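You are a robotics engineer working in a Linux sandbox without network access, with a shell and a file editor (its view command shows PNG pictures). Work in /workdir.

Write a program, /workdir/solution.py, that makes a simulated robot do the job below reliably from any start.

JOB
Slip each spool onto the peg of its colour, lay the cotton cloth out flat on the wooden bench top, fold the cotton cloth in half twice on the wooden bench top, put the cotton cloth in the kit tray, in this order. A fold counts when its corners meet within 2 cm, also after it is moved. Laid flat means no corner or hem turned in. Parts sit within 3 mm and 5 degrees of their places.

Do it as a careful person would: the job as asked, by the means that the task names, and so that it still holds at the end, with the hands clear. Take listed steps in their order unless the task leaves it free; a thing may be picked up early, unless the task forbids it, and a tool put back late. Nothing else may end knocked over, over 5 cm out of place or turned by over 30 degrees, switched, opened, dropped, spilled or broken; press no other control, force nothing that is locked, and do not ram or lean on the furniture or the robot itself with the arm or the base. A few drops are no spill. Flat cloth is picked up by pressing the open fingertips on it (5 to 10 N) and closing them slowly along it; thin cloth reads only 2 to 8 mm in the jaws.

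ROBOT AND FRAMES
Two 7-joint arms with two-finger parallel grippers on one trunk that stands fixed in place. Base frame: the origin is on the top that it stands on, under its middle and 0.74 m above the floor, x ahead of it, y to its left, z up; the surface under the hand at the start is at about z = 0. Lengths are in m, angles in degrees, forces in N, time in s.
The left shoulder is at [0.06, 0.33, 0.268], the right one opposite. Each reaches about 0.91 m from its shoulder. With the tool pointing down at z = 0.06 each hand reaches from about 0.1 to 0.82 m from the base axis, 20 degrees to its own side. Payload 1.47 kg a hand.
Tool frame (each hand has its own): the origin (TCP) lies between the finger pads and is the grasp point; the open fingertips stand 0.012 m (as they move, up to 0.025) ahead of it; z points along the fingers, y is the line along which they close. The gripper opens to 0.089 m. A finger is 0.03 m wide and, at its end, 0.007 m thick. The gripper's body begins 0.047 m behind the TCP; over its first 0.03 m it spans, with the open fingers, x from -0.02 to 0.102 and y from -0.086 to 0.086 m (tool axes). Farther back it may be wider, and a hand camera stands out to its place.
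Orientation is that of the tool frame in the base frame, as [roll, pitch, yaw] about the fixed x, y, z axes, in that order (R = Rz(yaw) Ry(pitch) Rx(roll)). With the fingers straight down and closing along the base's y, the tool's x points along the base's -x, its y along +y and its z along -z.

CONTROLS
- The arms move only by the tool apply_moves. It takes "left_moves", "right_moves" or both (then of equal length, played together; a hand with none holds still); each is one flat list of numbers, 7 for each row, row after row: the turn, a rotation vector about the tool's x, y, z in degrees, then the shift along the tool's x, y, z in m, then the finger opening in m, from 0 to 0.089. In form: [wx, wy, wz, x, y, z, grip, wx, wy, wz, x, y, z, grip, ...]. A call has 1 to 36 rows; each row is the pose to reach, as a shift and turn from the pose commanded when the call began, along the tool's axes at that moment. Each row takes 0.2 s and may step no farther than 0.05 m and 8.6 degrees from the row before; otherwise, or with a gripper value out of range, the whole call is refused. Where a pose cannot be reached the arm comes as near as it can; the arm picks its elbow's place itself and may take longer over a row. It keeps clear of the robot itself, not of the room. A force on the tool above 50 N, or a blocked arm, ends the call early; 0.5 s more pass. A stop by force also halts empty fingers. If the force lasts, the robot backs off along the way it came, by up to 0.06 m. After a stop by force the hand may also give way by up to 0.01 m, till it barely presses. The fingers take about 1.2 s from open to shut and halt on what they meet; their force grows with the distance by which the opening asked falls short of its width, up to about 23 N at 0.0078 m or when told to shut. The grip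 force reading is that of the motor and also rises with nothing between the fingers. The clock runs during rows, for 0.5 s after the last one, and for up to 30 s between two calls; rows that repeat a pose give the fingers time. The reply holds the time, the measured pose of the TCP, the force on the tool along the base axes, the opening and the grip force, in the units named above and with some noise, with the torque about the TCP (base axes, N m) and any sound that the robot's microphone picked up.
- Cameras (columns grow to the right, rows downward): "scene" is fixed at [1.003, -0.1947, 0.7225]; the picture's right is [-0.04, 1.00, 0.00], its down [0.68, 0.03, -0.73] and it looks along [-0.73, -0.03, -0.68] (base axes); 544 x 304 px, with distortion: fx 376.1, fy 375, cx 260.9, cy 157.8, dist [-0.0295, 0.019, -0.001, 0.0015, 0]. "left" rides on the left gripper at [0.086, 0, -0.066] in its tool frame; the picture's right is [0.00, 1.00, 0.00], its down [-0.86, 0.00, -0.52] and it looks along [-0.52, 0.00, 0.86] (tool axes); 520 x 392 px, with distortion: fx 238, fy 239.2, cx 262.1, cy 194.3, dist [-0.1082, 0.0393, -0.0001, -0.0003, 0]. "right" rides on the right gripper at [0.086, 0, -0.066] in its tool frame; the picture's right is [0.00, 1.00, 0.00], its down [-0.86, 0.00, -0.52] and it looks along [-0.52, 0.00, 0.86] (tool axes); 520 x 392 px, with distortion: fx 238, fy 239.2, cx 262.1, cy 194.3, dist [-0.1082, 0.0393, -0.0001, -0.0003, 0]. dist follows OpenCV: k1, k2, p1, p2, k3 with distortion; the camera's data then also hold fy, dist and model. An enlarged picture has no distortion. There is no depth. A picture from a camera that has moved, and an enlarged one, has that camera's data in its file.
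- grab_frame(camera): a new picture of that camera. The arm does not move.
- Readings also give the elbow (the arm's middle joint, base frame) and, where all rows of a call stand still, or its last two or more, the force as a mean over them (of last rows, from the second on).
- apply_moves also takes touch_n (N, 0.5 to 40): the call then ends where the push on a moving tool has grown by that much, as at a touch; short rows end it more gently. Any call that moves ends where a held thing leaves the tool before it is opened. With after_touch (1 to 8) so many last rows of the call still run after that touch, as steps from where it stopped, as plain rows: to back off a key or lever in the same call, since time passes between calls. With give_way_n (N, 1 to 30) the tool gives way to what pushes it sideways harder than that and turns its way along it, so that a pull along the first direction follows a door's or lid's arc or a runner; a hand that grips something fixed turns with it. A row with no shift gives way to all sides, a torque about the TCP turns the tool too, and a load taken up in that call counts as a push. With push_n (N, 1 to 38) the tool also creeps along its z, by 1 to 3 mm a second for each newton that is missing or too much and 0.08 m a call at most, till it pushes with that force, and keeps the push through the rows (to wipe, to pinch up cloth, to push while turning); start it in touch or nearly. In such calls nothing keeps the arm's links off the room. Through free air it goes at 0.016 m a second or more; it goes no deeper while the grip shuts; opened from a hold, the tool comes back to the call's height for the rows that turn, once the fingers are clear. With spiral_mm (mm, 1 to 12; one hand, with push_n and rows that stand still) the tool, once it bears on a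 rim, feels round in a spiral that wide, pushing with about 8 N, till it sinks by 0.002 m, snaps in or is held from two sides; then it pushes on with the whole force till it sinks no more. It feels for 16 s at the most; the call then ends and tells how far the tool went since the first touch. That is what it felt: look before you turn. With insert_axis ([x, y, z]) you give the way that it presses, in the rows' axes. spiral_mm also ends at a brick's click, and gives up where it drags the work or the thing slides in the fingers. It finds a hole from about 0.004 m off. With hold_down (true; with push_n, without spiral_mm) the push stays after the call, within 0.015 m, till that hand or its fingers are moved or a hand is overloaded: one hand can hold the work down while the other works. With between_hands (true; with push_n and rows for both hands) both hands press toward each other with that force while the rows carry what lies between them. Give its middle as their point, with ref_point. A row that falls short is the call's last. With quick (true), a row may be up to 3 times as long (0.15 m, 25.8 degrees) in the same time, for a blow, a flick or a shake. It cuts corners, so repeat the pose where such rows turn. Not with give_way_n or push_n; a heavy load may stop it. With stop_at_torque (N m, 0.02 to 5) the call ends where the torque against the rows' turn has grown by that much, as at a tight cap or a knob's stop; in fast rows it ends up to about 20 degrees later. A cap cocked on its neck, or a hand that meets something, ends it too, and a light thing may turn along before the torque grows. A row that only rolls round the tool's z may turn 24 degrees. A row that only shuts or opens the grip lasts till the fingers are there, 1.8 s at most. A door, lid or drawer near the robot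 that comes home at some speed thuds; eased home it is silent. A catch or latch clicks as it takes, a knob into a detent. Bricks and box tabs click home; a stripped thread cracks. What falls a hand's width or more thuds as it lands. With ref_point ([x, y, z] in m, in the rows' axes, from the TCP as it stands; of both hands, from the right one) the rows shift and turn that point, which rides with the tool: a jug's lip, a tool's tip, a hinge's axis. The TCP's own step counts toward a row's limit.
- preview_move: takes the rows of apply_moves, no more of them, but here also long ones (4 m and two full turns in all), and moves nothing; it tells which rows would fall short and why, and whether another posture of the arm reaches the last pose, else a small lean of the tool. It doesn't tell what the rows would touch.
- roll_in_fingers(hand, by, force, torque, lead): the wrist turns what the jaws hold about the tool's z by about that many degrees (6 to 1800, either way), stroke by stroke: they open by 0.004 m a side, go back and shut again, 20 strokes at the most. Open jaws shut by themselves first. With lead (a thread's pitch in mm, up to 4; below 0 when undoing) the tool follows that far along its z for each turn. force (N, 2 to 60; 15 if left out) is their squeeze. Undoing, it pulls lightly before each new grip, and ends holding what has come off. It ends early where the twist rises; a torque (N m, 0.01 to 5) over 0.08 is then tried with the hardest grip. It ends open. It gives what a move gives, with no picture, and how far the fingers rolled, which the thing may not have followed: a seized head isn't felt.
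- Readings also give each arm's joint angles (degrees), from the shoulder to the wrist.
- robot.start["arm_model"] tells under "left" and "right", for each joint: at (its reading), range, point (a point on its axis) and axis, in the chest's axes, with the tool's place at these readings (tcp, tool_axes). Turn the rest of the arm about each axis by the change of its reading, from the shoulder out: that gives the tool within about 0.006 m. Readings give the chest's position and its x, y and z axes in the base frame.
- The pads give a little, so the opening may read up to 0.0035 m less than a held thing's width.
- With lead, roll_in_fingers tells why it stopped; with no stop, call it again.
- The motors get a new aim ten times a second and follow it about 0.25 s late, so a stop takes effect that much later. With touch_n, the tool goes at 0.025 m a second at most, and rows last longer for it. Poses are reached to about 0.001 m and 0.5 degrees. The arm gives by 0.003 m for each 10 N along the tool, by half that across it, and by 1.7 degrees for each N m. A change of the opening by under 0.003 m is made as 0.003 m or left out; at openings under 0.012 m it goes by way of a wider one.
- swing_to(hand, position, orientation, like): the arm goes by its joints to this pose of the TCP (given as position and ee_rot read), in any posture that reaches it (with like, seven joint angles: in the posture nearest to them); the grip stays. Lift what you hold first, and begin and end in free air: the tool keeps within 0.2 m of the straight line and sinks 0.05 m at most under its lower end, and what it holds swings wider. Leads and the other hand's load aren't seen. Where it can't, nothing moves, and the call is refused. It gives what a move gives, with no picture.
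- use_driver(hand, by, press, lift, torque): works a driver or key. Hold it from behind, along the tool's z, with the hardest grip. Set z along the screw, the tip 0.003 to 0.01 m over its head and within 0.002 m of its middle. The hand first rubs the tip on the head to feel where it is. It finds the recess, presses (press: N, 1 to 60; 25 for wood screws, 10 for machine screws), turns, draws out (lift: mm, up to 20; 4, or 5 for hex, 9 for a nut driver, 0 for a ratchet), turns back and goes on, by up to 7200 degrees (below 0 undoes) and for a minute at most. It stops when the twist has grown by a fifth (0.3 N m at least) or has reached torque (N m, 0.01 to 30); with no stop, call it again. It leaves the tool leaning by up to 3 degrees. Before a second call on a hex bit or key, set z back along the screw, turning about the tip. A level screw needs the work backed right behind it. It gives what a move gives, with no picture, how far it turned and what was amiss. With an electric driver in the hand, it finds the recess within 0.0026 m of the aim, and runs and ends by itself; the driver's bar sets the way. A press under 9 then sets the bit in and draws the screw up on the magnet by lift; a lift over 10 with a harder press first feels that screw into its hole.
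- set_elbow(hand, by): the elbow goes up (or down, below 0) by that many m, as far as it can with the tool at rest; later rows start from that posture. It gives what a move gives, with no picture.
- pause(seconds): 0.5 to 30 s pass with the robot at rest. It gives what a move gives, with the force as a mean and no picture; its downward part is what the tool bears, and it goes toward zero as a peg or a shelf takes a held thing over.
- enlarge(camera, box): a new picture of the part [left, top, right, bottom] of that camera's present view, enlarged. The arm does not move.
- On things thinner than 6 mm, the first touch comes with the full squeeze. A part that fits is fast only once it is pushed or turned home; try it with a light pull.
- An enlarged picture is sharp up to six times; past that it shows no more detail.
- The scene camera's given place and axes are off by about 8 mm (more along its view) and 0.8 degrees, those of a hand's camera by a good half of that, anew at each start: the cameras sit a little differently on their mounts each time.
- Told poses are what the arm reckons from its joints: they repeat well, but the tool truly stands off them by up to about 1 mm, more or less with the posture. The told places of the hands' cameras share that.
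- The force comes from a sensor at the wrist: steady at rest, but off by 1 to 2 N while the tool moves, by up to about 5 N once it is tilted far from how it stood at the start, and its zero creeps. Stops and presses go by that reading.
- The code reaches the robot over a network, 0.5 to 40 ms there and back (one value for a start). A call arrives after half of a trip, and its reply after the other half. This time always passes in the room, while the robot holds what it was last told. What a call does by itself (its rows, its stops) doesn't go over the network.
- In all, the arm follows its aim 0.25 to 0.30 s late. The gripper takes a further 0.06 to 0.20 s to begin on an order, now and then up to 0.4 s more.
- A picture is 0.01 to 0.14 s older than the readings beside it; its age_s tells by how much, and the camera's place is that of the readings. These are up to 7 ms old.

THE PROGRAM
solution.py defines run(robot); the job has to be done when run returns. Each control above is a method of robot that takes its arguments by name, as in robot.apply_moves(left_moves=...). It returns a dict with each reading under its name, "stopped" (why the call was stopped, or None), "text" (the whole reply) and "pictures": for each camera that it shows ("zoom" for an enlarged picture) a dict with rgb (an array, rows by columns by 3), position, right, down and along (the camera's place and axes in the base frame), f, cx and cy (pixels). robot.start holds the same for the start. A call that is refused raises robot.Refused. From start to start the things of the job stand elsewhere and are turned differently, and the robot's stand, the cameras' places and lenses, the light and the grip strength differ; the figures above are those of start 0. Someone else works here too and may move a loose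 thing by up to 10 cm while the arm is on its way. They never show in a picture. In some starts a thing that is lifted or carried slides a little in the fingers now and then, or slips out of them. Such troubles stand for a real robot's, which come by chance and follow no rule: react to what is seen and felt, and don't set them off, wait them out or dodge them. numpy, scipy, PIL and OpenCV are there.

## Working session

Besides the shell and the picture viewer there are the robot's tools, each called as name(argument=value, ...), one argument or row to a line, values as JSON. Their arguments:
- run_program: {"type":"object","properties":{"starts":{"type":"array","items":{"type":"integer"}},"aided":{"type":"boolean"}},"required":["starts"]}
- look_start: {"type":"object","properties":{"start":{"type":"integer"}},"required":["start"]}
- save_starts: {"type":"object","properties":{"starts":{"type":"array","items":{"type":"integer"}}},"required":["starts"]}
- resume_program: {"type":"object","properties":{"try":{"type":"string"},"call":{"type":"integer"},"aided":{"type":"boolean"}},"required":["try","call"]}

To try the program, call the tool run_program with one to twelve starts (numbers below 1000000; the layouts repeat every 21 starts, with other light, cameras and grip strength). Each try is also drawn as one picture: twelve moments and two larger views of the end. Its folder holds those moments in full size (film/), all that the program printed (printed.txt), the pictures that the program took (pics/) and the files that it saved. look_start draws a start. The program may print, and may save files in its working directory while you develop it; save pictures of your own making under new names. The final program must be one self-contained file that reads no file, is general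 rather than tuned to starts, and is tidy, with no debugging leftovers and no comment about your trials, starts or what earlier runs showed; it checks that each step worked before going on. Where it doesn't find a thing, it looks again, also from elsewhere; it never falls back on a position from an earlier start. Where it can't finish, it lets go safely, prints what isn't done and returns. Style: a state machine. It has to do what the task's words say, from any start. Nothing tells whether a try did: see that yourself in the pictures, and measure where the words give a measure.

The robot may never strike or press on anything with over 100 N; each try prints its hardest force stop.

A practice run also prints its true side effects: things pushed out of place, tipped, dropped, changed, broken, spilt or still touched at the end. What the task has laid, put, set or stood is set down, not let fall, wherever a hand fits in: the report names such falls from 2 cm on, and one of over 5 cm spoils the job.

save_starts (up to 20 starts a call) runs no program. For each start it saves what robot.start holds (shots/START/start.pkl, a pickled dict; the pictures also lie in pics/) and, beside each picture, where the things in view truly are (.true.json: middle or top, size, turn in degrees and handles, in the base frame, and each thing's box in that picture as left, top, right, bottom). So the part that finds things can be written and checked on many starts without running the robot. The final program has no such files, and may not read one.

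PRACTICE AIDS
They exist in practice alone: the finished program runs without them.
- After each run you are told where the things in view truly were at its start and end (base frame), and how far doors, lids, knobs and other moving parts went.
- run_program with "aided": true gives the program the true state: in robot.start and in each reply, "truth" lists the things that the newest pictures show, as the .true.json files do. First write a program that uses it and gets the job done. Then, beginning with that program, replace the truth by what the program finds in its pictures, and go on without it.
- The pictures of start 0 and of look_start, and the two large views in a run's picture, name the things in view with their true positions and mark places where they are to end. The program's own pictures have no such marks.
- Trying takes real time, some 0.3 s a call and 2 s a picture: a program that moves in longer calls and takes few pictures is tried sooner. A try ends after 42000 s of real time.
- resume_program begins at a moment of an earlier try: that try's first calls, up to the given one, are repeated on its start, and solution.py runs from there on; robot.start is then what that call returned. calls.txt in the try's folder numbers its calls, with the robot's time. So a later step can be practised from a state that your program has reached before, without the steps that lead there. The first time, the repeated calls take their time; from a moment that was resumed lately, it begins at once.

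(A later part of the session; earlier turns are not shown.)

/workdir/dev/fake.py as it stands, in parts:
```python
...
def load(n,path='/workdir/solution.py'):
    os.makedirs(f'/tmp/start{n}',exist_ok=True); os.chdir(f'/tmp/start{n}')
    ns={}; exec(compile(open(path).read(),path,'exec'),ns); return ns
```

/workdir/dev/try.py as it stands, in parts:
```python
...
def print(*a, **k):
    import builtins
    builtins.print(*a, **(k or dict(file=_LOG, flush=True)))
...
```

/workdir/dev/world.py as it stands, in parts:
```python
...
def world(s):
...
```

```bash
cd /workdir; cat dev/world.py; cat dev/kinO.py | head -40; python3 - <<'E'
import json,glob
for n in (0,6,21,27,29):
    f=sorted(glob.glob(f'/workdir/shots/{n}/pics/*scene*.true.json'))[0]
    d=json.load(open(f)); d=d if isinstance(d,list) else d.get('things',d)
    for t in d:
        if 'bench' in t['name'] or 'tray' in t['name']: print(n,{k:v for k,v in t.items() if k not in('box',)})
E
grep -n "push_n=5\|touch_n=3\|FRONT\|ENDS\|TRUE" runs/032_start29/log.txt | cut -c1-260
```

```text
import json,numpy as np,glob
def world(s):
    s%=21; T=[]
    for f in glob.glob(f'/workdir/shots/{s}/pics/*.true.json')+glob.glob(f'/workdir/shots/{s+21}/pics/*.true.json'): T+=json.load(open(f))['things']
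    t=[x for x in T if x['name']=='kit tray' and 'centre' in x][0]; b=([x for x in T if 'bench' in x['name']]+[dict(top=[.218,.2])])[0]; c=[x for x in T if 'cloth' in x['name']]
    sp=[]
    for x in T:
        if 'spool' in x['name'] and x['centre'][:2] not in sp: sp.append(x['centre'][:2])
    return dict(tray=np.array(t['centre'][:2]),yaw=t['yaw'],front=b['top'][0]+.4025,right=b['top'][1]-.7,cloth=c[0] if c else None,spools=sp)
import os; os.environ['OMP_NUM_THREADS']=os.environ['OPENBLAS_NUM_THREADS']='1'
import sys; sys.path.insert(0,'/workdir/dev')
from fake import *
ns=load(8,'/workdir/dev/try.py'); globals().update({k:v for k,v in ns.items() if k not in ("print","__name__")})
f=Fake(8,ns); rig=ns["Rig"](f); rig.right_edge=-0.47
def face(hand,spot,tilt,roll,toe,grip,**more):
    yaw,lean=-SIDE[hand]*(roll+toe),tilt*towards(-SIDE[hand]*(90+toe))
    return dict(p=np.array(spot)-0.0245*tool_axes(yaw,*lean)[:,2],yaw=yaw,lean=lean,grip=grip,**more)
def post(hand,way,j5,j6,j7):
    pose=rig.pose_at(hand,way); arm=rig.arm[hand]; rot=tool_axes(*pose[3:6]); wrist=pose[:3]-Arm.LENGTH*rot[:,2]
    q=arm.inverse([-SIDE[hand]*arm.azimuth(wrist),40,0,90,j5,j6,j7],pose[:3],rot,steps=40,free=np.arange(7)!=2)
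    return pose,q
for front in (0.62,0.57):
  for yc in (0,-0.06,-0.12,-0.2,-0.28):
    for tilt,toe,tend in ((55,8,50),(50,0,40)):
      for hand in HANDS:
        out=[]
        for j5,j6,j7 in ((70,55,130),):
            y=yc+SIDE[hand]*0.069
            pose,q=post(hand,face(hand,[front+0.017,y,-0.005],tilt,0,toe,0.06),j5,j6,j7)
            if q is None or any(np.abs(q-o).max()<5 for o in out): continue
            out.append(q)
            st=rig.state(); st[hand]=(pose,q); o=OTHER[hand]; pp=np.array([0.2,SIDE[o]*0.7,0.3,SIDE[o]*70+180,0,0,0]); st[o]=(pp,rig.posture(o,pp))
            txt=[]
            for k in np.linspace(0,1,9):
                w=face(hand,[front+0.017-k*0.34,y,0.015+0.15*(1-abs(2*k-1))],tilt+(tend-tilt)*k,180*k,toe*(1-k),0.0)
                s2=rig.can({hand:w},state=st)
                if not s2: txt.append(f'FAIL {k} {Dev.why[:5]}'); break
                st=s2
            print(front,yc,tilt,hand,q.round().astype(int).tolist(),'->',st[hand][1].round().astype(int).tolist(),*txt)
0 {'name': 'wooden bench top', 'top': [0.217, -0.12, 0.0], 'size': [1.4, 0.805], 'yaw': 90.0}
0 {'name': 'kit tray', 'top': [0.444, 0.057, 0.006], 'size': [0.25, 0.247], 'yaw': 166.0}
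0 {'name': 'kit tray', 'centre': [0.437, 0.026, 0.025], 'size': [0.262, 0.322, 0.05], 'yaw': 166.0, 'tilt': 0, 'foot_top_z': [0.0, 0.05]}
6 {'name': 'wooden bench top', 'top': [0.167, 0.18, 0.0], 'size': [1.4, 0.805], 'yaw': 90.0}
6 {'name': 'kit tray', 'top': [0.352, 0.318, 0.006], 'size': [0.25, 0.247], 'yaw': -30.0}
6 {'name': 'kit tray', 'centre': [0.368, 0.345, 0.025], 'size': [0.262, 0.322, 0.05], 'yaw': -30.0, 'tilt': 0, 'foot_top_z': [0.0, 0.05]}
21 {'name': 'kit tray', 'top': [0.444, 0.057, 0.006], 'size': [0.25, 0.247], 'yaw': 166.0}
21 {'name': 'kit tray', 'centre': [0.437, 0.026, 0.025], 'size': [0.262, 0.322, 0.05], 'yaw': 166.0, 'tilt': 0, 'foot_top_z': [0.0, 0.05]}
27 {'name': 'wooden bench top', 'top': [0.167, 0.18, 0.0], 'size': [1.4, 0.805], 'yaw': 90.0}
27 {'name': 'kit tray', 'top': [0.352, 0.318, 0.006], 'size': [0.25, 0.247], 'yaw': -30.0}
27 {'name': 'kit tray', 'centre': [0.368, 0.345, 0.025], 'size': [0.262, 0.322, 0.05], 'yaw': -30.0, 'tilt': 0, 'foot_top_z': [0.0, 0.05]}
29 {'name': 'wooden bench top', 'top': [0.217, 0.18, 0.0], 'size': [1.4, 0.805], 'yaw': 90.0}
29 {'name': 'kit tray', 'top': [0.356, 0.313, 0.006], 'size': [0.25, 0.247], 'yaw': -22.0}
29 {'name': 'kit tray', 'centre': [0.368, 0.342, 0.025], 'size': [0.262, 0.322, 0.05], 'yaw': -22.0, 'tilt': 0, 'foot_top_z': [0.0, 0.05]}
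4:  [6] t=242.8 r p=[0.6391, -0.3007, 0.0108] o=[180, 6, 0] F=[0.4, -0.4, 0.0] w=0.0 gf=21.1 j=[3, 35, 0, 108, 0, 30, 3] touch_n=3 STOP stopped in row 6 (right hand): the force on the tool changed by as much as was asked; the commanded pose now l
5:FRONT 615 0.623
31:ENDS [{'left': [254, 30], 'right': [249, -146]}, {'left': [603, 30], 'right': [608, -148]}]
32:TRUE ends call 23 [[251, -145, 1], [255, -144, 2], [611, -146, 2], [605, -142, 1]] open 0.51 top 0.008 spread [7, 360]
35:  [26] t=290.4 r p=[0.5676, -0.0584, 0.0138] o=[-180, 0, 0] F=[-2.1, 0.2, 5.0] w=0.0888 gf=0.1 j=[34, 37, -7, 102, 6, 41, 24] push_n=5 
36:TRUE slide call 27 [[276, -147, 1], [280, -147, 2], [636, -145, 2], [631, -141, 1]] open 0.51 top 0.007 spread [6, 360]
37:  [28] t=292.1 r p=[0.5791, -0.0587, 0.0137] o=[-180, 0, 0] F=[-2.3, -0.2, 4.7] w=0.0888 gf=0.1 j=[33, 39, -7, 100, 6, 42, 23] push_n=5 
38:TRUE slide call 29 [[287, -148, 1], [292, -147, 2], [646, -146, -7], [641, -142, -6]] open 0.51 top 0.007 spread [6, 359]
41:ENDS [{'left': [285, 27], 'right': [285, -148]}, {'left': [635, 31], 'right': [641, -146]}]
42:TRUE ends call 32 [[287, -148, 1], [292, -147, 2], [646, -145, -7], [641, -142, -6]] open 0.51 top 0.008 spread [6, 359]
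49:TRUE enter call 38 [[287, -148, 1], [292, -147, 2], [646, -145, -7], [641, -142, -6]] open 0.51 top 0.008 spread [6, 359]
50:TRUE enter call 39 [[287, -148, 1], [292, -147, 2], [646, -145, -7], [641, -142, -6]] open 0.51 top 0.008 spread [6, 359]
53:TRUE shut call 42 [[287, -148, 1], [292, -147, 2], [648, -138, 13], [642, -135, 11]] open 0.5 top 0.016 spread [7, 361]
54:TRUE shut call 43 [[287, -148, 1], [292, -147, 2], [648, -138, 13], [642, -135, 11]] open 0.5 top 0.016 spread [7, 361]
57:TRUE over1 call 45 [[287, -148, 1], [292, -147, 2], [464, -134, 175], [464, -132, 170]] open 0.28 top 0.175 spread [5, 249]
60:TRUE over2 call 48 [[287, -148, 1], [292, -147, 2], [351, -135, 90], [353, -131, 87]] open 0.28 top 0.09 spread [5, 110]
61:TRUE over2 call 49 [[287, -148, 1], [292, -147, 2], [351, -135, 90], [352, -131, 87]] open 0.28 top 0.09 spread [5, 110]
64:TRUE down call 52 [[287, -148, 1], [290, -147, 2], [290, -134, 28], [290, -130, 26]] open 0.26 top 0.028 spread [4, 31]
73:TRUE done call 59 [[286, -148, 1], [289, -147, 2], [287, -147, 3], [291, -144, 4]] open 0.26 top 0.015 spread [2, 7]
```

```bash
cd /workdir; python3 - <<'E'
import sys; sys.path.insert(0,'dev')
from world import world
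import numpy as np
for n in range(21):
    w=world(n); th=np.radians(w['yaw']); u=np.array([np.cos(th),np.sin(th)]); v=np.array([-u[1],u[0]])
    c=w['tray']+np.array([[i*.131,j*.161] for i in(1,-1) for j in(1,-1)])@np.array([u,v])
    k=c[c[:,1].argmin()]
    oc=np.array(w['cloth']['own_corners'])[:,:2]
    print(n,'F',w['front'],'R',round(w['right'],3),'tray',w['tray'].round(3),'yaw',round(w['yaw']),'rightmost',k.round(3),'bay',(w['tray']-.0315*v).round(3),'c2',oc[2].round(2),'c3',oc[3].round(2))
E
grep -h "SURVEY" runs/027_*/log.txt | cut -c1-80; sed -n 90,220p src/h_folds.py | grep -n "class Stowing" 
```

```text
0 F 0.6195 R -0.82 tray [0.437 0.026] yaw 166 rightmost [ 0.525 -0.162] bay [0.445 0.057] c2 [ 0.27 -0.71] c3 [ 0.18 -0.56]
1 F 0.6205 R -0.47 tray [0.391 0.366] yaw -94 rightmost [0.542 0.224] bay [0.36  0.368] c2 [ 0.4  -0.36] c3 [ 0.31 -0.15]
2 F 0.6205 R -0.52 tray [0.458 0.319] yaw 175 rightmost [0.574 0.147] bay [0.461 0.35 ] c2 [ 0.43 -0.39] c3 [ 0.29 -0.22]
3 F 0.6205 R -0.52 tray [0.349 0.321] yaw -113 rightmost [0.446 0.138] bay [0.32  0.333] c2 [ 0.37 -0.39] c3 [ 0.22 -0.31]
4 F 0.6195 R -0.52 tray [0.417 0.343] yaw -102 rightmost [0.547 0.181] bay [0.386 0.35 ] c2 [ 0.35 -0.41] c3 [ 0.28 -0.19]
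5 F 0.6205 R -0.47 tray [0.375 0.362] yaw 7 rightmost [0.265 0.186] bay [0.379 0.331] c2 [ 0.33 -0.33] c3 [ 0.2  -0.24]
6 F 0.5695 R -0.52 tray [0.368 0.345] yaw -30 rightmost [0.401 0.14 ] bay [0.352 0.318] c2 [ 0.29 -0.36] c3 [ 0.18 -0.26]
7 F 0.6205 R -0.57 tray [0.356 0.22 ] yaw 48 rightmost [0.388 0.015] bay [0.379 0.199] c2 [ 0.41 -0.39] c3 [ 0.21 -0.27]
8 F 0.6195 R -0.52 tray [0.368 0.342] yaw -22 rightmost [0.429 0.144] bay [0.356 0.313] c2 [ 0.4  -0.38] c3 [ 0.19 -0.28]
9 F 0.6205 R -0.52 tray [0.41  0.346] yaw -149 rightmost [0.381 0.141] bay [0.394 0.373] c2 [ 0.34 -0.4 ] c3 [ 0.2  -0.29]
10 F 0.6195 R -0.57 tray [0.381 0.261] yaw 159 rightmost [0.446 0.064] bay [0.392 0.29 ] c2 [ 0.34 -0.43] c3 [ 0.17 -0.3 ]
11 F 0.6205 R -0.47 tray [0.438 0.357] yaw -19 rightmost [0.509 0.162] bay [0.428 0.327] c2 [ 0.39 -0.29] c3 [ 0.25 -0.18]
12 F 0.6205 R -0.5 tray [0.353 0.293] yaw 78 rightmost [0.483 0.131] bay [0.384 0.286] c2 [ 0.41 -0.43] c3 [ 0.3  -0.24]
13 F 0.6205 R -0.52 tray [0.389 0.304] yaw -135 rightmost [0.41  0.098] bay [0.367 0.326] c2 [ 0.37 -0.45] c3 [ 0.22 -0.33]
14 F 0.6205 R -0.57 tray [0.408 0.312] yaw -168 rightmost [0.313 0.127] bay [0.401 0.343] c2 [ 0.42 -0.35] c3 [ 0.2  -0.22]
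15 F 0.5705 R -0.57 tray [0.326 0.29 ] yaw 22 rightmost [0.265 0.092] bay [0.338 0.261] c2 [ 0.34 -0.48] c3 [ 0.28 -0.26]
16 F 0.6205 R -0.52 tray [0.417 0.344] yaw 71 rightmost [0.527 0.168] bay [0.447 0.334] c2 [ 0.37 -0.4 ] c3 [ 0.2  -0.29]
17 F 0.6205 R -0.57 tray [0.352 0.28 ] yaw -88 rightmost [0.196 0.143] bay [0.321 0.279] c2 [ 0.35 -0.48] c3 [ 0.26 -0.3 ]
18 F 0.6205 R -0.52 tray [0.454 0.316] yaw -89 rightmost [0.295 0.182] bay [0.423 0.315] c2 [ 0.42 -0.45] c3 [ 0.26 -0.25]
19 F 0.6205 R -0.57 tray [0.411 0.288] yaw -106 rightmost [0.53  0.118] bay [0.381 0.297] c2 [ 0.42 -0.44] c3 [ 0.25 -0.28]
20 F 0.6205 R -0.52 tray [0.463 0.331] yaw -10 rightmost [0.564 0.15 ] bay [0.458 0.3  ] c2 [ 0.39 -0.39] c3 [ 0.23 -0.18]
SURVEY front 617 right -823 tray [436, 24] cloth [206, -631] {'left': ([0, -1, -
SURVEY front 625 right -567 tray [383, 261] cloth [221, -361] {'left': ([-2, 1, 
SURVEY front 621 right -519 tray [386, 305] cloth [273, -371] {'left': ([2, 1, -
SURVEY front 573 right -569 tray [331, 289] cloth [281, -375] {'left': ([1, 2, -
SURVEY front 619 right -519 tray [414, 343] cloth [280, -351] {'left': ([0, 0, 3
SURVEY front 615 right -567 tray [345, 277] cloth [296, -397] {'left': ([4, -4, 
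SURVEY front 619 right -469 tray [399, 364] cloth [302, -255] {'left': ([-11, 0,
SURVEY front 619 right -519 tray [464, 320] cloth [316, -290] {'left': ([0, 0, -
SURVEY front 617 right -469 tray [372, 359] cloth [216, -280] {'left': ([3, 2, 1
SURVEY front 615 right -519 tray [365, 340] cloth [262, -335] {'left': ([0, -2, 
SURVEY front 573 right -519 tray [374, 345] cloth [206, -332] {'left': ([-2, 5, 
SURVEY front 617 right -569 tray [355, 219] cloth [288, -337] {'left': ([-6, 4, 
63:class Stowing:
```

```bash
cd /workdir; cat dev/sum.py dev/lays.py; for d in runs/027_*; do echo "== $d"; grep -E "^(LAY_BY|DRAW|TROUBLE|SEEN|SMOOTH)" $d/log.txt | head -7 | cut -c1-170; done
```

```text
import sys,glob,re
short={'survey':'V','mount_spools':'M','inspect':'.','spread':'S','smooth':'s','fold_once':'1','fold_twice':'2','stow':'T','finish':'F','unfold':'U','mend':'m'}
for d in sorted(glob.glob(f'/workdir/runs/{sys.argv[1]}_start*'),key=lambda d:int(d.split('start')[-1])):
    L=open(d+'/log.txt').read().splitlines(); s=''
    for l in L:
        if l.startswith('STATE'): s+=short.get(l.split()[1],'?'); last=l
        elif l.startswith('TROUBLE'): s+='!'
        elif l.startswith('DRAW (True'): s+='d'
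        elif l.startswith('TRUE inspect'):
            o=float(l.split('open')[1].split()[0]); s=s[:-1]+(f' {round(o*100)} ' if l.startswith('TRUE inspect0') else f' <{l.split("spread")[1].strip()}> ')
    print(d.split('start')[-1],s,'|',last[6:],'|',L[-1][:60])
import sys,glob,re,numpy as np
for d in sorted(glob.glob(f'/workdir/runs/{sys.argv[1]}_start*'),key=lambda d:int(d.split('start')[-1])):
    L=open(d+'/log.txt').read().splitlines(); out=''; pos={}
    for l in L:
        m=re.match(r'  \[\d+\] t=\S+ (\w) .*?p=(\[.*?\])',l)
        if m:
            pos[m[1]]=np.array(eval(m[2]))
            if 'touch_n' in l and 'r' in pos and pos['l'][2]>0.3: span=np.linalg.norm(pos['l']-pos['r'])
        if l.startswith('PINCH ('): w=[x[0] for x in eval(l[6:])[1]]
        if l.startswith('LAY_BY (True'):
            x=eval(l[7:]); out+=f"\n {d.split('start')[-1]:>3} lay {x[5][1]:4} clean {x[2]:.2f} {x[4]:.2f} w {w[0]*1000:.1f} {w[1]*1000:.1f} span {span*1000:.0f} "
        if l.startswith('SMOOTH True'): out+=' s'
        if l.startswith('DRAW (True'): out+=' d'
        if l.startswith('SEEN inspect0'): sides=re.search(r"'sides', (\[.*?\]), 'gaps', (\[.*?\])",l); nxt=l.split('-> ')[-1]
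        if l.startswith('TRUE inspect0'):
            out+=f" |{l.split()[3]}: {l.split('open')[1].split()[0]} "+(f"{min(eval(sides[1]))}/{max(eval(sides[2]))}" if sides else '')+(' OK' if nxt=='fold_once' else '')
    print(out[out.find('\n')+1:] if '\n' in out else '')
== runs/027_start0
SEEN inspect0 area 0.252 cut 0 None -> spread
LAY_BY (False, [274, -714], 0.08, [155, -525], 0.55, False)
LAY_BY (False, [250, -680], 0.0, [155, -525], 0.55, False)
DRAW (True, [155, -525], 0.55, [330, -230])
SEEN inspect0 area 0.453 cut 0 ('corners', [[314, -590], [360, -371], [142, -301], [50, -539]], 'sides', [269, 223, 229, 255], 'gaps', [4, 29, 54, 6]) -> spread
LAY_BY failed (None, [297, -622], 0.44, [313, -360], 0.0, None)
TROUBLE the arm fell short ['spread:1623', 'spread:1238', 'g:1754', 'lay_by:1283', 'go:315'] ('IK', 'left', [0.282, -0.382, 0.034], [0.01, 0.41, -0.91], [73.0, -15.0, 0.0
== runs/027_start10
SEEN inspect0 area 0.24 cut 0 None -> spread
LAY_BY failed (None, [341, -435], 0.7, [153, -271], 0.51, None)
TROUBLE swing_to was refused: it found no way there; nothing moved ['spread:1623', 'spread:1238', 'g:1754', 'lay_by:1272', 'reach:386', 'swing:351', '_logged:1697', 'call
SEEN inspect0 area 0.24 cut 0 None -> spread
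LAY_BY failed (None, [342, -435], 0.71, [153, -271], 0.47, None)
TROUBLE swing_to was refused: it found no way there; nothing moved ['spread:1623', 'spread:1238', 'g:1754', 'lay_by:1272', 'reach:386', 'swing:351', '_logged:1697', 'call
SEEN inspect0 area 0.24 cut 0 None -> spread
== runs/027_start13
SEEN inspect0 area 0.248 cut 0 None -> spread
LAY_BY (False, [371, -286], 0.0, [202, -325], 0.01, False)
LAY_BY (True, [404, -354], 0.0, [202, -325], 0.01, ([390, -280], 8))
SEEN inspect0 area 0.515 cut 0 None -> smooth
SMOOTH False
LAY_BY (True, [436, -78], 0.0, [266, -300], 0.89, ([370, -290], -172))
SEEN inspect0 area 0.885 cut 0 ('corners', [[553, -454], [569, -94], [222, -117], [225, -423]], 'sides', [330, 361, 348, 306], 'gaps', [2, 14, 22, 10]) -> smooth
== runs/027_start15
SEEN inspect0 area 0.219 cut 0 None -> spread
LAY_BY failed (None, [342, -484], 0.0, [272, -249], 0.25, None)
TROUBLE the arm fell short ['spread:1623', 'spread:1238', 'g:1754', 'lay_by:1283', 'go:315'] ('gap', (-0.004), 'arms', (0.073), [23, 3], 'wall', [(0.165), (-0.004)], [[0.
SEEN inspect0 area 0.258 cut 0 ('corners', [[419, -498], [381, -184], [261, -156], [313, -476]], 'sides', [108, 316, 123, 324], 'gaps', [20, 10, 47, 12]) -> spread
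LAY_BY (True, [309, -167], 0.28, [332, -480], 0.01, ([330, -330], -172))
SEEN inspect0 area 0.493 cut 0 ('corners', [[401, -424], [296, -119], [128, -202], [219, -527]], 'sides', [209, 323, 188, 338], 'gaps', [10, 19, 24, 10]) -> smooth
SMOOTH False
== runs/027_start16
SEEN inspect0 area 0.257 cut 0 None -> spread
LAY_BY (True, [368, -406], 0.02, [188, -285], 0.58, ([390, -280], 8))
SEEN inspect0 area 0.808 cut 0 ('corners', [[544, -442], [498, -95], [191, -165], [277, -498]], 'sides', [273, 351, 314, 343], 'gaps', [11, 3, 2, 1]) -> smooth
SMOOTH True
SEEN inspect0 area 0.89 cut 0 ('corners', [[644, -421], [556, -79], [235, -187], [352, -511]], 'sides', [306, 353, 339, 344], 'gaps', [9, 10, 1, 2]) -> smooth
SMOOTH True
SEEN inspect0 area 0.919 cut 0 ('corners', [[359, -497], [658, -406], [580, -58], [244, -172]], 'sides', [344, 313, 357, 355], 'gaps', [1, 25, 10, 0]) -> spread
== runs/027_start17
SEEN inspect0 area 0.219 cut 0 None -> spread
LAY_BY (True, [353, -479], 0.0, [258, -305], 0.11, ([380, -330], 8))
SEEN inspect0 area 0.572 cut 0 ('corners', [[312, -468], [567, -438], [485, -150], [254, -173]], 'sides', [300, 256, 299, 231], 'gaps', [4, 4, 7, 35]) -> smooth
SMOOTH False
LAY_BY (True, [320, -143], 0.56, [318, -473], 0.94, ([360, -310], -172))
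SEEN inspect0 area 0.825 cut 0 ('corners', [[562, -442], [497, -120], [200, -185], [221, -495]], 'sides', [346, 328, 304, 312], 'gaps', [3, 7, 3, 6]) -> smooth
SMOOTH False
== runs/027_start22
SEEN inspect0 area 0.256 cut 0 None -> spread
LAY_BY (True, [398, -356], 0.78, [302, -126], 0.15, ([410, -30], 0))
SEEN inspect0 area 0.874 cut 0 ('corners', [[564, -203], [551, 141], [243, 158], [234, -193]], 'sides', [330, 344, 308, 351], 'gaps', [3, 2, 2, 2]) -> smooth
SMOOTH True
SEEN inspect0 area 0.938 cut 0 ('corners', [[603, -215], [598, 145], [282, 174], [251, -171]], 'sides', [354, 360, 318, 346], 'gaps', [1, 3, 2, 0]) -> smooth
SMOOTH True
SEEN inspect0 area 0.917 cut 0 ('corners', [[597, -204], [642, 147], [328, 208], [266, -135]], 'sides', [338, 354, 321, 349], 'gaps', [2, 9, 1, 2]) -> spread
== runs/027_start23
SEEN inspect0 area 0.249 cut 0 None -> spread
LAY_BY (True, [433, -395], 0.16, [266, -221], 0.01, ([420, -50], 0))
SEEN inspect0 area 0.581 cut 0 ('corners', [[549, -175], [570, 121], [327, 148], [278, -114]], 'sides', [278, 297, 244, 266], 'gaps', [5, 17, 13, 3]) -> smooth
SMOOTH False
LAY_BY (True, [331, 135], 0.32, [278, -112], 0.94, ([390, -60], 180))
SEEN inspect0 area 0.652 cut 0 ('corners', [[561, -192], [529, 104], [244, 84], [267, -185]], 'sides', [294, 298, 285, 269], 'gaps', [5, 0, 2, 1]) -> smooth
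SMOOTH False
== runs/027_start26
SEEN inspect0 area 0.238 cut 0 None -> spread
LAY_BY (False, [333, -324], 0.01, [170, -213], 0.0, False)
LAY_BY (False, [333, -324], 0.01, [279, -170], 0.07, False)
LAY_BY failed (None, [284, -370], 0.18, [279, -170], 0.07, None)
TROUBLE stopped in row 3 (right hand): the arm was blocked; the commanded pose is now the measured one ['spread:1623', 'spread:1238', 'g:1754', 'lay_by:1277', 'go:315'] (
SEEN inspect0 area 0.246 cut 0 None -> spread
LAY_BY (True, [357, -319], 0.21, [234, -157], 0.01, ([390, -20], 8))
== runs/027_start29
SEEN inspect0 area 0.264 cut 0 None -> spread
LAY_BY (True, [394, -386], 0.64, [172, -272], 0.26, ([410, -60], 0))
SEEN inspect0 area 0.812 cut 0 ('corners', [[532, -213], [532, 133], [248, 154], [232, -190]], 'sides', [301, 347, 285, 344], 'gaps', [1, 8, 1, 5]) -> smooth
SMOOTH True
SEEN inspect0 area 0.956 cut 0 ('corners', [[595, -223], [615, 133], [278, 162], [246, -180]], 'sides', [351, 356, 338, 344], 'gaps', [4, 4, 1, 5]) -> smooth
SMOOTH True
SEEN inspect0 area 0.972 cut 0 ('corners', [[601, -222], [633, 133], [283, 160], [252, -177]], 'sides', [352, 357, 351, 339], 'gaps', [1, 5, 1, 4]) -> spread
== runs/027_start6
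SEEN inspect0 area 0.235 cut 0 None -> spread
LAY_BY (True, [332, -343], 0.88, [153, -235], 0.19, ([370, -310], 0))
SEEN inspect0 area 0.565 cut 0 ('corners', [[511, -447], [499, -134], [242, -123], [288, -410]], 'sides', [226, 313, 258, 291], 'gaps', [5, 25, 14, 17]) -> smooth
SMOOTH False
LAY_BY (True, [251, -132], 0.94, [337, -452], 0.82, ([350, -50], 180))
SEEN inspect0 area 0.883 cut 0 ('corners', [[525, -231], [523, 112], [203, 127], [206, -228]], 'sides', [319, 344, 320, 354], 'gaps', [5, 24, 4, 3]) -> smooth
SMOOTH False
== runs/027_start7
SEEN inspect0 area 0.27 cut 0 None -> spread
LAY_BY (True, [408, -393], 0.4, [187, -264], 0.43, ([390, -330], 8))
SEEN inspect0 area 0.815 cut 0 ('corners', [[562, -474], [514, -128], [208, -175], [274, -509]], 'sides', [290, 349, 309, 341], 'gaps', [5, 19, 4, 2]) -> smooth
SMOOTH True
SEEN inspect0 area 0.945 cut 0 ('corners', [[280, -514], [629, -472], [556, -125], [222, -181]], 'sides', [338, 351, 355, 339], 'gaps', [3, 2, 11, 2]) -> smooth
SMOOTH True
SEEN inspect0 area 0.957 cut 0 ('corners', [[636, -473], [581, -122], [237, -173], [291, -510]], 'sides', [347, 355, 348, 341], 'gaps', [2, 10, 2, 3]) -> spread
```

```bash
cd /workdir; grep -n -B9 "the arm was blocked" runs/027_start26/log.txt | head -24 | cut -c1-220; echo; grep -n -B8 -m1 "TROUBLE the arm fell" runs/027_start15/log.txt | cut -c1-200; echo;  grep -n -B8 -m1 "TROUBLE the arm fell" runs/027_start0/log.txt | cut -c1-200; sed -n 55,80p runs/032_start29/log.txt | cut -c1-200
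```

```text
77-  [84] t=129.9 l p=[0.2713, -0.2063, 0.0982] o=[130, 0, 0] F=[0.1, 0.1, 0.1] w=0.05 gf=0.0 j=[67, 28, 1, 100, -1, 51, 19]  
78-  [84] t=129.9 r p=[0.2534, -0.3553, 0.1039] o=[99, -9, 27] F=[-0.2, 0.1, 0.1] w=0.05 gf=0.1 j=[-14, -29, -15, 166, 14, 64, 47]  
79-  [85] t=131.1 l p=[0.2715, -0.2061, 0.0308] o=[130, 0, 0] F=[0.2, -0.5, 0.4] w=0.05 gf=0.0 j=[67, 35, 1, 102, -2, 42, 20]  
80-  [85] t=131.1 r p=[0.2511, -0.3554, 0.0332] o=[98, -3, 24] F=[0.3, 0.0, 0.9] w=0.05 gf=0.3 j=[-10, -19, -18, 174, 22, 41, 38]  
81-  [86] t=137.6 l p=[0.2716, -0.2089, 0.0273] o=[130, 0, 0] F=[-0.5, -1.1, 7.0] w=0.0032 gf=6.5 j=[67, 36, 2, 102, -2, 42, 20] push_n=7 
82-  [86] t=137.6 r p=[0.2519, -0.3538, 0.0313] o=[98, -3, 24] F=[-0.1, 1.5, 7.7] w=0.0104 gf=25.0 j=[-9, -19, -18, 174, 23, 40, 37] push_n=7 
83-  [87] t=139.4 l p=[0.2712, -0.2054, 0.0364] o=[130, 0, 0] F=[0.3, -0.5, 0.1] w=0.0029 gf=5.4 j=[67, 34, 2, 103, -2, 43, 20]  
84-  [87] t=139.4 r p=[0.251, -0.3532, 0.0433] o=[98, -3, 24] F=[0.2, 0.1, -0.1] w=0.0108 gf=24.1 j=[-11, -23, -17, 174, 20, 43, 40]  
85-PINCH ({'left': ([271, -206], 130, [-0.0, 0.0]), 'right': ([250, -345], 458, [-3.0, 24.0])}, [(0.0029, 5.4), (0.0108, 24.1)])
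86:  [88] t=140.5 l p=[0.2742, -0.2084, 0.0885] o=[130, 1, -1] F=[1.4, -1.0, 2.5] w=0.0029 gf=5.1 j=[66, 29, 2, 102, -2, 48, 20]  STOP stopped in row 3 (right hand): the arm was blocked; the commanded pose is now the mea
87:  [88] t=140.5 r p=[0.2506, -0.3521, 0.0826] o=[98, -11, 28] F=[-0.1, -0.3, -0.2] w=0.0108 gf=23.1 j=[-13, -22, -16, 166, 16, 60, 44]  STOP stopped in row 3 (right hand): the arm was blocked; the commanded pose is now
88-LAY_BY failed (None, [284, -370], 0.18, [279, -170], 0.07, None)
89:TROUBLE stopped in row 3 (right hand): the arm was blocked; the commanded pose is now the measured one ['spread:1623', 'spread:1238', 'g:1754', 'lay_by:1277', 'go:315'] ('gap', (-0.016), 'arms', (0.048), [21, 19], 'wa
90-TRUE trouble call 88 [[259, -438, 28], [306, -342, 5], [326, -320, 3], [202, -191, 52]] open 0.23 top 0.104 spread [109, 255]
91:spread: stopped in row 3 (right hand): the arm was blocked; the commanded pose is now the measured one

80-PINCH ({'left': ([291, -281], 173, [-0.0, 0.0]), 'right': ([334, -448], 410, [0.0, 0.0])}, [(0.0028, 12.5), (0.0028, 25.6)])
81-  [77] t=117.6 l p=[0.2879, -0.2636, 0.3747] o=[98, 3, -8] F=[-0.2, 0.0, -0.2] w=0.0028 gf=12.1 j=[60, 31, 16, 53, -9, 88, -9]  
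82-  [77] t=117.6 r p=[0.3158, -0.4529, 0.3758] o=[98, -9, 4] F=[0.0, 0.1, 0.1] w=0.0028 gf=25.7 j=[-16, -28, -7, 117, -3, 101, 60]  
83-  [78] t=121.8 l p=[0.2769, -0.1826, 0.3752] o=[98, 3, -8] F=[-0.1, -0.8, -0.3] w=0.0028 gf=12.6 j=[52, 10, 17, 83, -3, 79, -13] touch_n=1.2 STOP stopped in row 3 (left hand): the force on the tool
84-  [79] t=123.6 l p=[0.2733, -0.1616, 0.3754] o=[98, 3, -8] F=[-0.3, -2.0, -0.3] w=0.0028 gf=11.9 j=[51, 5, 16, 89, -1, 78, -15] touch_n=2.5 STOP stopped in row 1 (left hand): the force on the tool 
85-  [80] t=126.0 l p=[0.1392, -0.2307, 0.3657] o=[98, 0, 0] F=[0.1, -1.9, 0.3] w=0.0028 gf=12.8 j=[65, 21, 23, 69, -8, 91, 5]  
86-  [80] t=126.0 r p=[0.1669, -0.5232, 0.3645] o=[98, -16, 30] F=[-0.2, 2.0, -0.4] w=0.0028 gf=25.8 j=[-5, -30, -42, 114, -7, 121, 43]  
87-LAY_BY failed (None, [342, -484], 0.0, [272, -249], 0.25, None)
88:TROUBLE the arm fell short ['spread:1623', 'spread:1238', 'g:1754', 'lay_by:1283', 'go:315'] ('gap', (-0.004), 'arms', (0.073), [23, 3], 'wall', [(0.165), (-0.004)], [[0.15, -0.23, 0.36], [0.19, -0

99-PINCH ({'left': ([282, -389], 88, [-0.0, -12.0]), 'right': ([277, -595], 422, [0.0, 0.0])}, [(0.002, 23.2), (0.002, 22.4)])
100-  [90] t=145.2 l p=[0.3098, -0.2625, 0.3758] o=[90, 4, -9] F=[-0.1, -0.4, -0.1] w=0.002 gf=23.1 j=[66, 30, 2, 54, -1, 86, -23]  
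101-  [90] t=145.2 r p=[0.3121, -0.4787, 0.3762] o=[90, -7, 4] F=[-0.4, 0.1, -0.1] w=0.002 gf=23.3 j=[-38, -28, 6, 118, 2, 98, 57]  
102-  [91] t=146.5 l p=[0.3095, -0.2536, 0.3763] o=[90, 4, -9] F=[-0.1, -0.8, 0.0] w=0.002 gf=23.1 j=[66, 27, 2, 59, -1, 84, -23] touch_n=1.2 STOP stopped in row 1 (left hand): the force on the tool c
103-  [92] t=147.9 l p=[0.3092, -0.2445, 0.3758] o=[90, 4, -9] F=[0.1, -2.5, -0.1] w=0.002 gf=23.2 j=[65, 25, 2, 63, -1, 83, -23] touch_n=2.5 STOP stopped in row 1 (left hand): the force on the tool c
104-  [93] t=150.3 l p=[0.1758, -0.2538, 0.3657] o=[90, 1, -1] F=[-0.4, -2.6, 0.1] w=0.002 gf=23.1 j=[75, 27, 6, 59, -3, 93, -10]  
105-  [93] t=150.3 r p=[0.1547, -0.4848, 0.3648] o=[90, -18, 29] F=[-0.5, 2.6, -0.3] w=0.002 gf=22.8 j=[-28, -31, -22, 120, -4, 122, 45]  
106-LAY_BY failed (None, [297, -622], 0.44, [313, -360], 0.0, None)
107:TROUBLE the arm fell short ['spread:1623', 'spread:1238', 'g:1754', 'lay_by:1283', 'go:315'] ('IK', 'left', [0.282, -0.382, 0.034], [0.01, 0.41, -0.91], [73.0, -15.0, 0.0, 125.0, 0.0, 65.0, 161.0]
  [44] t=315.1 l p=[0.465, 0.0263, 0.1724] o=[-93, -4, -62] F=[0.6, -0.8, 0.6] w=0.0019 gf=28.5 j=[-2, 10, 19, 131, 79, 58, 47]  
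  [44] t=315.1 r p=[0.4648, -0.1444, 0.1736] o=[93, -4, 62] F=[0.4, 0.4, -0.1] w=0.0019 gf=27.6 j=[-14, 7, 13, 133, 67, 71, 43]  
TRUE over1 call 45 [[287, -148, 1], [292, -147, 2], [464, -134, 175], [464, -132, 170]] open 0.28 top 0.175 spread [5, 249]
  [46] t=317.8 l p=[0.3566, 0.0237, 0.0932] o=[-149, -1, -55] F=[0.5, -0.3, 0.5] w=0.0019 gf=28.2 j=[4, 4, 25, 150, 96, 46, -25]  
  [46] t=317.8 r p=[0.3561, -0.1429, 0.0928] o=[149, -1, 55] F=[0.2, 0.0, -0.2] w=0.0019 gf=27.9 j=[-11, -2, 16, 156, 76, 58, -27]  
TRUE over2 call 48 [[287, -148, 1], [292, -147, 2], [351, -135, 90], [353, -131, 87]] open 0.28 top 0.09 spread [5, 110]
TRUE over2 call 49 [[287, -148, 1], [292, -147, 2], [351, -135, 90], [352, -131, 87]] open 0.28 top 0.09 spread [5, 110]
  [50] t=320.6 l p=[0.2941, 0.0199, 0.0331] o=[180, 0, -48] F=[0.5, 0.0, 0.6] w=0.0019 gf=27.5 j=[11, 8, 29, 154, 113, 34, -69]  
  [50] t=320.6 r p=[0.2939, -0.14, 0.034] o=[180, 0, 48] F=[0.0, -0.4, -0.3] w=0.0019 gf=27.9 j=[-6, -1, 20, 165, 90, 46, -69]  
TRUE down call 52 [[287, -148, 1], [290, -147, 2], [290, -134, 28], [290, -130, 26]] open 0.26 top 0.028 spread [4, 31]
  [53] t=323.1 l p=[0.2936, 0.0654, 0.1149] o=[180, 0, -48] F=[0.2, -0.6, 0.2] w=0.0118 gf=0.1 j=[8, -20, 24, 164, 90, 46, -42]  
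  [53] t=323.1 r p=[0.2932, -0.1853, 0.1156] o=[180, 0, 48] F=[0.2, -0.2, -0.5] w=0.0118 gf=0.1 j=[-12, -27, 12, 170, 65, 62, -48]  
  [54] t=324.1 r p=[0.294, -0.1854, 0.1605] o=[180, -8, 50] F=[0.5, 0.0, 0.0] w=0.0118 gf=0.1 j=[-16, -28, 11, 163, 55, 74, -38]  
  [55] t=325.1 l p=[0.294, 0.0653, 0.1592] o=[180, 0, -48] F=[0.0, -0.2, 0.1] w=0.0118 gf=0.0 j=[8, -30, 22, 165, 81, 51, -30]  
  [56] t=328.6 r swing p=[0.3122, -0.0579, 0.2806] o=[-180, 17, 0] F=[-0.5, -0.5, -0.4] w=0.0118 gf=0.0 j=[52, -29, 2, 139, -14, 61, 60]  
  [57] t=331.1 l swing p=[0.4787, 0.3669, 0.2703] o=[-175, 0, 0] F=[-0.4, 0.1, 0.2] w=0.0118 gf=0.0 j=[-6, -11, 1, 121, 0, 70, 0]  
  [58] t=332.5 l p=[0.4776, 0.3669, 0.2701] o=[-175, 0, 0] F=[-0.5, 0.2, 0.4] w=0.0888 gf=0.1 j=[-6, -11, 1, 122, 0, 69, -1]  
  [58] t=332.5 r p=[0.3123, -0.058, 0.2803] o=[-180, 17, 0] F=[-0.4, -0.1, 0.0] w=0.0884 gf=0.2 j=[52, -29, 2, 139, -14, 61, 60]  
TRUE done call 59 [[286, -148, 1], [289, -147, 2], [287, -147, 3], [291, -144, 4]] open 0.26 top 0.015 spread [2, 7]
```

```bash
cd /workdir; grep -h "STOP" runs/0[12]*/log.txt runs/03*/log.txt | sed 's/.*STOP //; s/row [0-9]*/row N/' | cut -c1-110 | sort | uniq -c | sort -rn | head; grep -h "left the" runs/027*/log.txt | cut -c1-250 | head -12; grep -h "SEEN\|TRUE done\|TRUE ends" runs/032_start29/log.txt; ls runs/032_start29 | head -50
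```

```text
    293 row N (left hand): the force on the tool changed by as much as was asked; the c
    131 stopped in row N (left hand): the force on the tool changed by as much as was asked; the commanded pose now li
    123 row N (left hand): the force on the tool changed by as much as was asked; the 
     58 row N (left hand): the held thing left the tool; the commanded pose is now the 
     31 stopped in row N (left hand): the force on the tool changed by as much as was asked; the commanded pose now l
     26 row N (left hand): it sank and bears again, or is held from two sides; the comm
     22 row N (right hand): the held thing left the tool; the commanded pose is now the
     12 row N (right hand): the arm was blocked (forearm on something outside); the co
      8 stopped in row N (left hand): the held thing left the tool; the commanded pose is now the measured one
      6 row N (right hand): the held thing left the tool; the commanded pose is now th
  [159] t=294.7 l p=[0.3419, 0.1906, 0.0948] o=[89, 0, 0] F=[0.3, -0.3, 0.2] w=0.0497 gf=0.1 j=[28, -17, -1, 159, -1, 38, -64]  STOP stopped in row 2 (left hand): the held thing left the tool; the commanded pose is now the measured one
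  [169] t=314.4 l p=[0.3441, 0.1867, 0.1029] o=[88, 0, 0] F=[0.1, -0.4, -0.1] w=0.05 gf=0.1 j=[27, -18, 0, 158, 0, 39, -65]  STOP stopped in row 2 (left hand): the held thing left the tool; the commanded pose is now the measured one
  [174] t=323.8 l p=[0.346, 0.1852, 0.0471] o=[87, 0, 0] F=[0.3, -0.4, -0.2] w=0.05 gf=0.0 j=[26, -6, 1, 159, 0, 27, -66] push_n=7 STOP stopped in row 3 (left hand): the held thing left the tool; the commanded pose is now the measured one
  [174] t=323.8 r p=[0.3506, -0.1059, 0.0279] o=[-90, 0, 0] F=[0.0, -0.6, 0.0] w=0.0504 gf=0.0 j=[36, 5, 2, 150, -1, 24, -51] push_n=7 STOP stopped in row 3 (left hand): the held thing left the tool; the commanded pose is now the measured one
  [249] t=478.2 l p=[0.3181, -0.1893, 0.3677] o=[99, 1, -1] F=[0.3, 0.4, -0.6] w=0.0 gf=22.4 j=[43, 25, 31, 64, -13, 93, -10]  STOP stopped in row 17 (left hand): the held thing left the tool; the commanded pose is now the measured one
  [249] t=478.2 r p=[0.348, -0.3762, 0.365] o=[99, -8, 3] F=[-0.2, -0.5, -0.5] w=0.0023 gf=3.9 j=[23, -32, -23, 119, -9, 98, 84]  STOP stopped in row 17 (left hand): the held thing left the tool; the commanded pose is now the measured one
TROUBLE stopped in row 17 (left hand): the held thing left the tool; the commanded pose is now the measured one ['spread:1623', 'spread:1238', 'g:1754', 'lay_by:1277', 'go:315'] ('gap', (-0.012), 'arms', (0.188), [21, 2], 'wall', [(0.165), (0.018)], 
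spread: stopped in row 17 (left hand): the held thing left the tool; the commanded pose is now the measured one
TRUE ends call 23 [[251, -145, 1], [255, -144, 2], [611, -146, 2], [605, -142, 1]] open 0.51 top 0.008 spread [7, 360]
TRUE ends call 32 [[287, -148, 1], [292, -147, 2], [646, -145, -7], [641, -142, -6]] open 0.51 top 0.008 spread [6, 359]
TRUE done call 59 [[286, -148, 1], [289, -147, 2], [287, -147, 3], [291, -144, 4]] open 0.26 top 0.015 spread [2, 7]
calls.txt
film
film.png
k001__left.pkl
k002__right.pkl
k023_half_right.pkl
k027_slide_scene.pkl
k029_slide_scene.pkl
k032_slid_right.pkl
k037_enter_left.pkl
k038_enter_right.pkl
k039_enter_scene.pkl
k041_shut_left.pkl
k042_shut_right.pkl
k043_shut_scene.pkl
k045_over1_scene.pkl
k047_over2_left.pkl
k048_over2_right.pkl
k049_over2_scene.pkl
k051_down_left.pkl
k052_down_right.pkl
k059_done_right.pkl
log.txt
pics
printed.txt
solution.py
```

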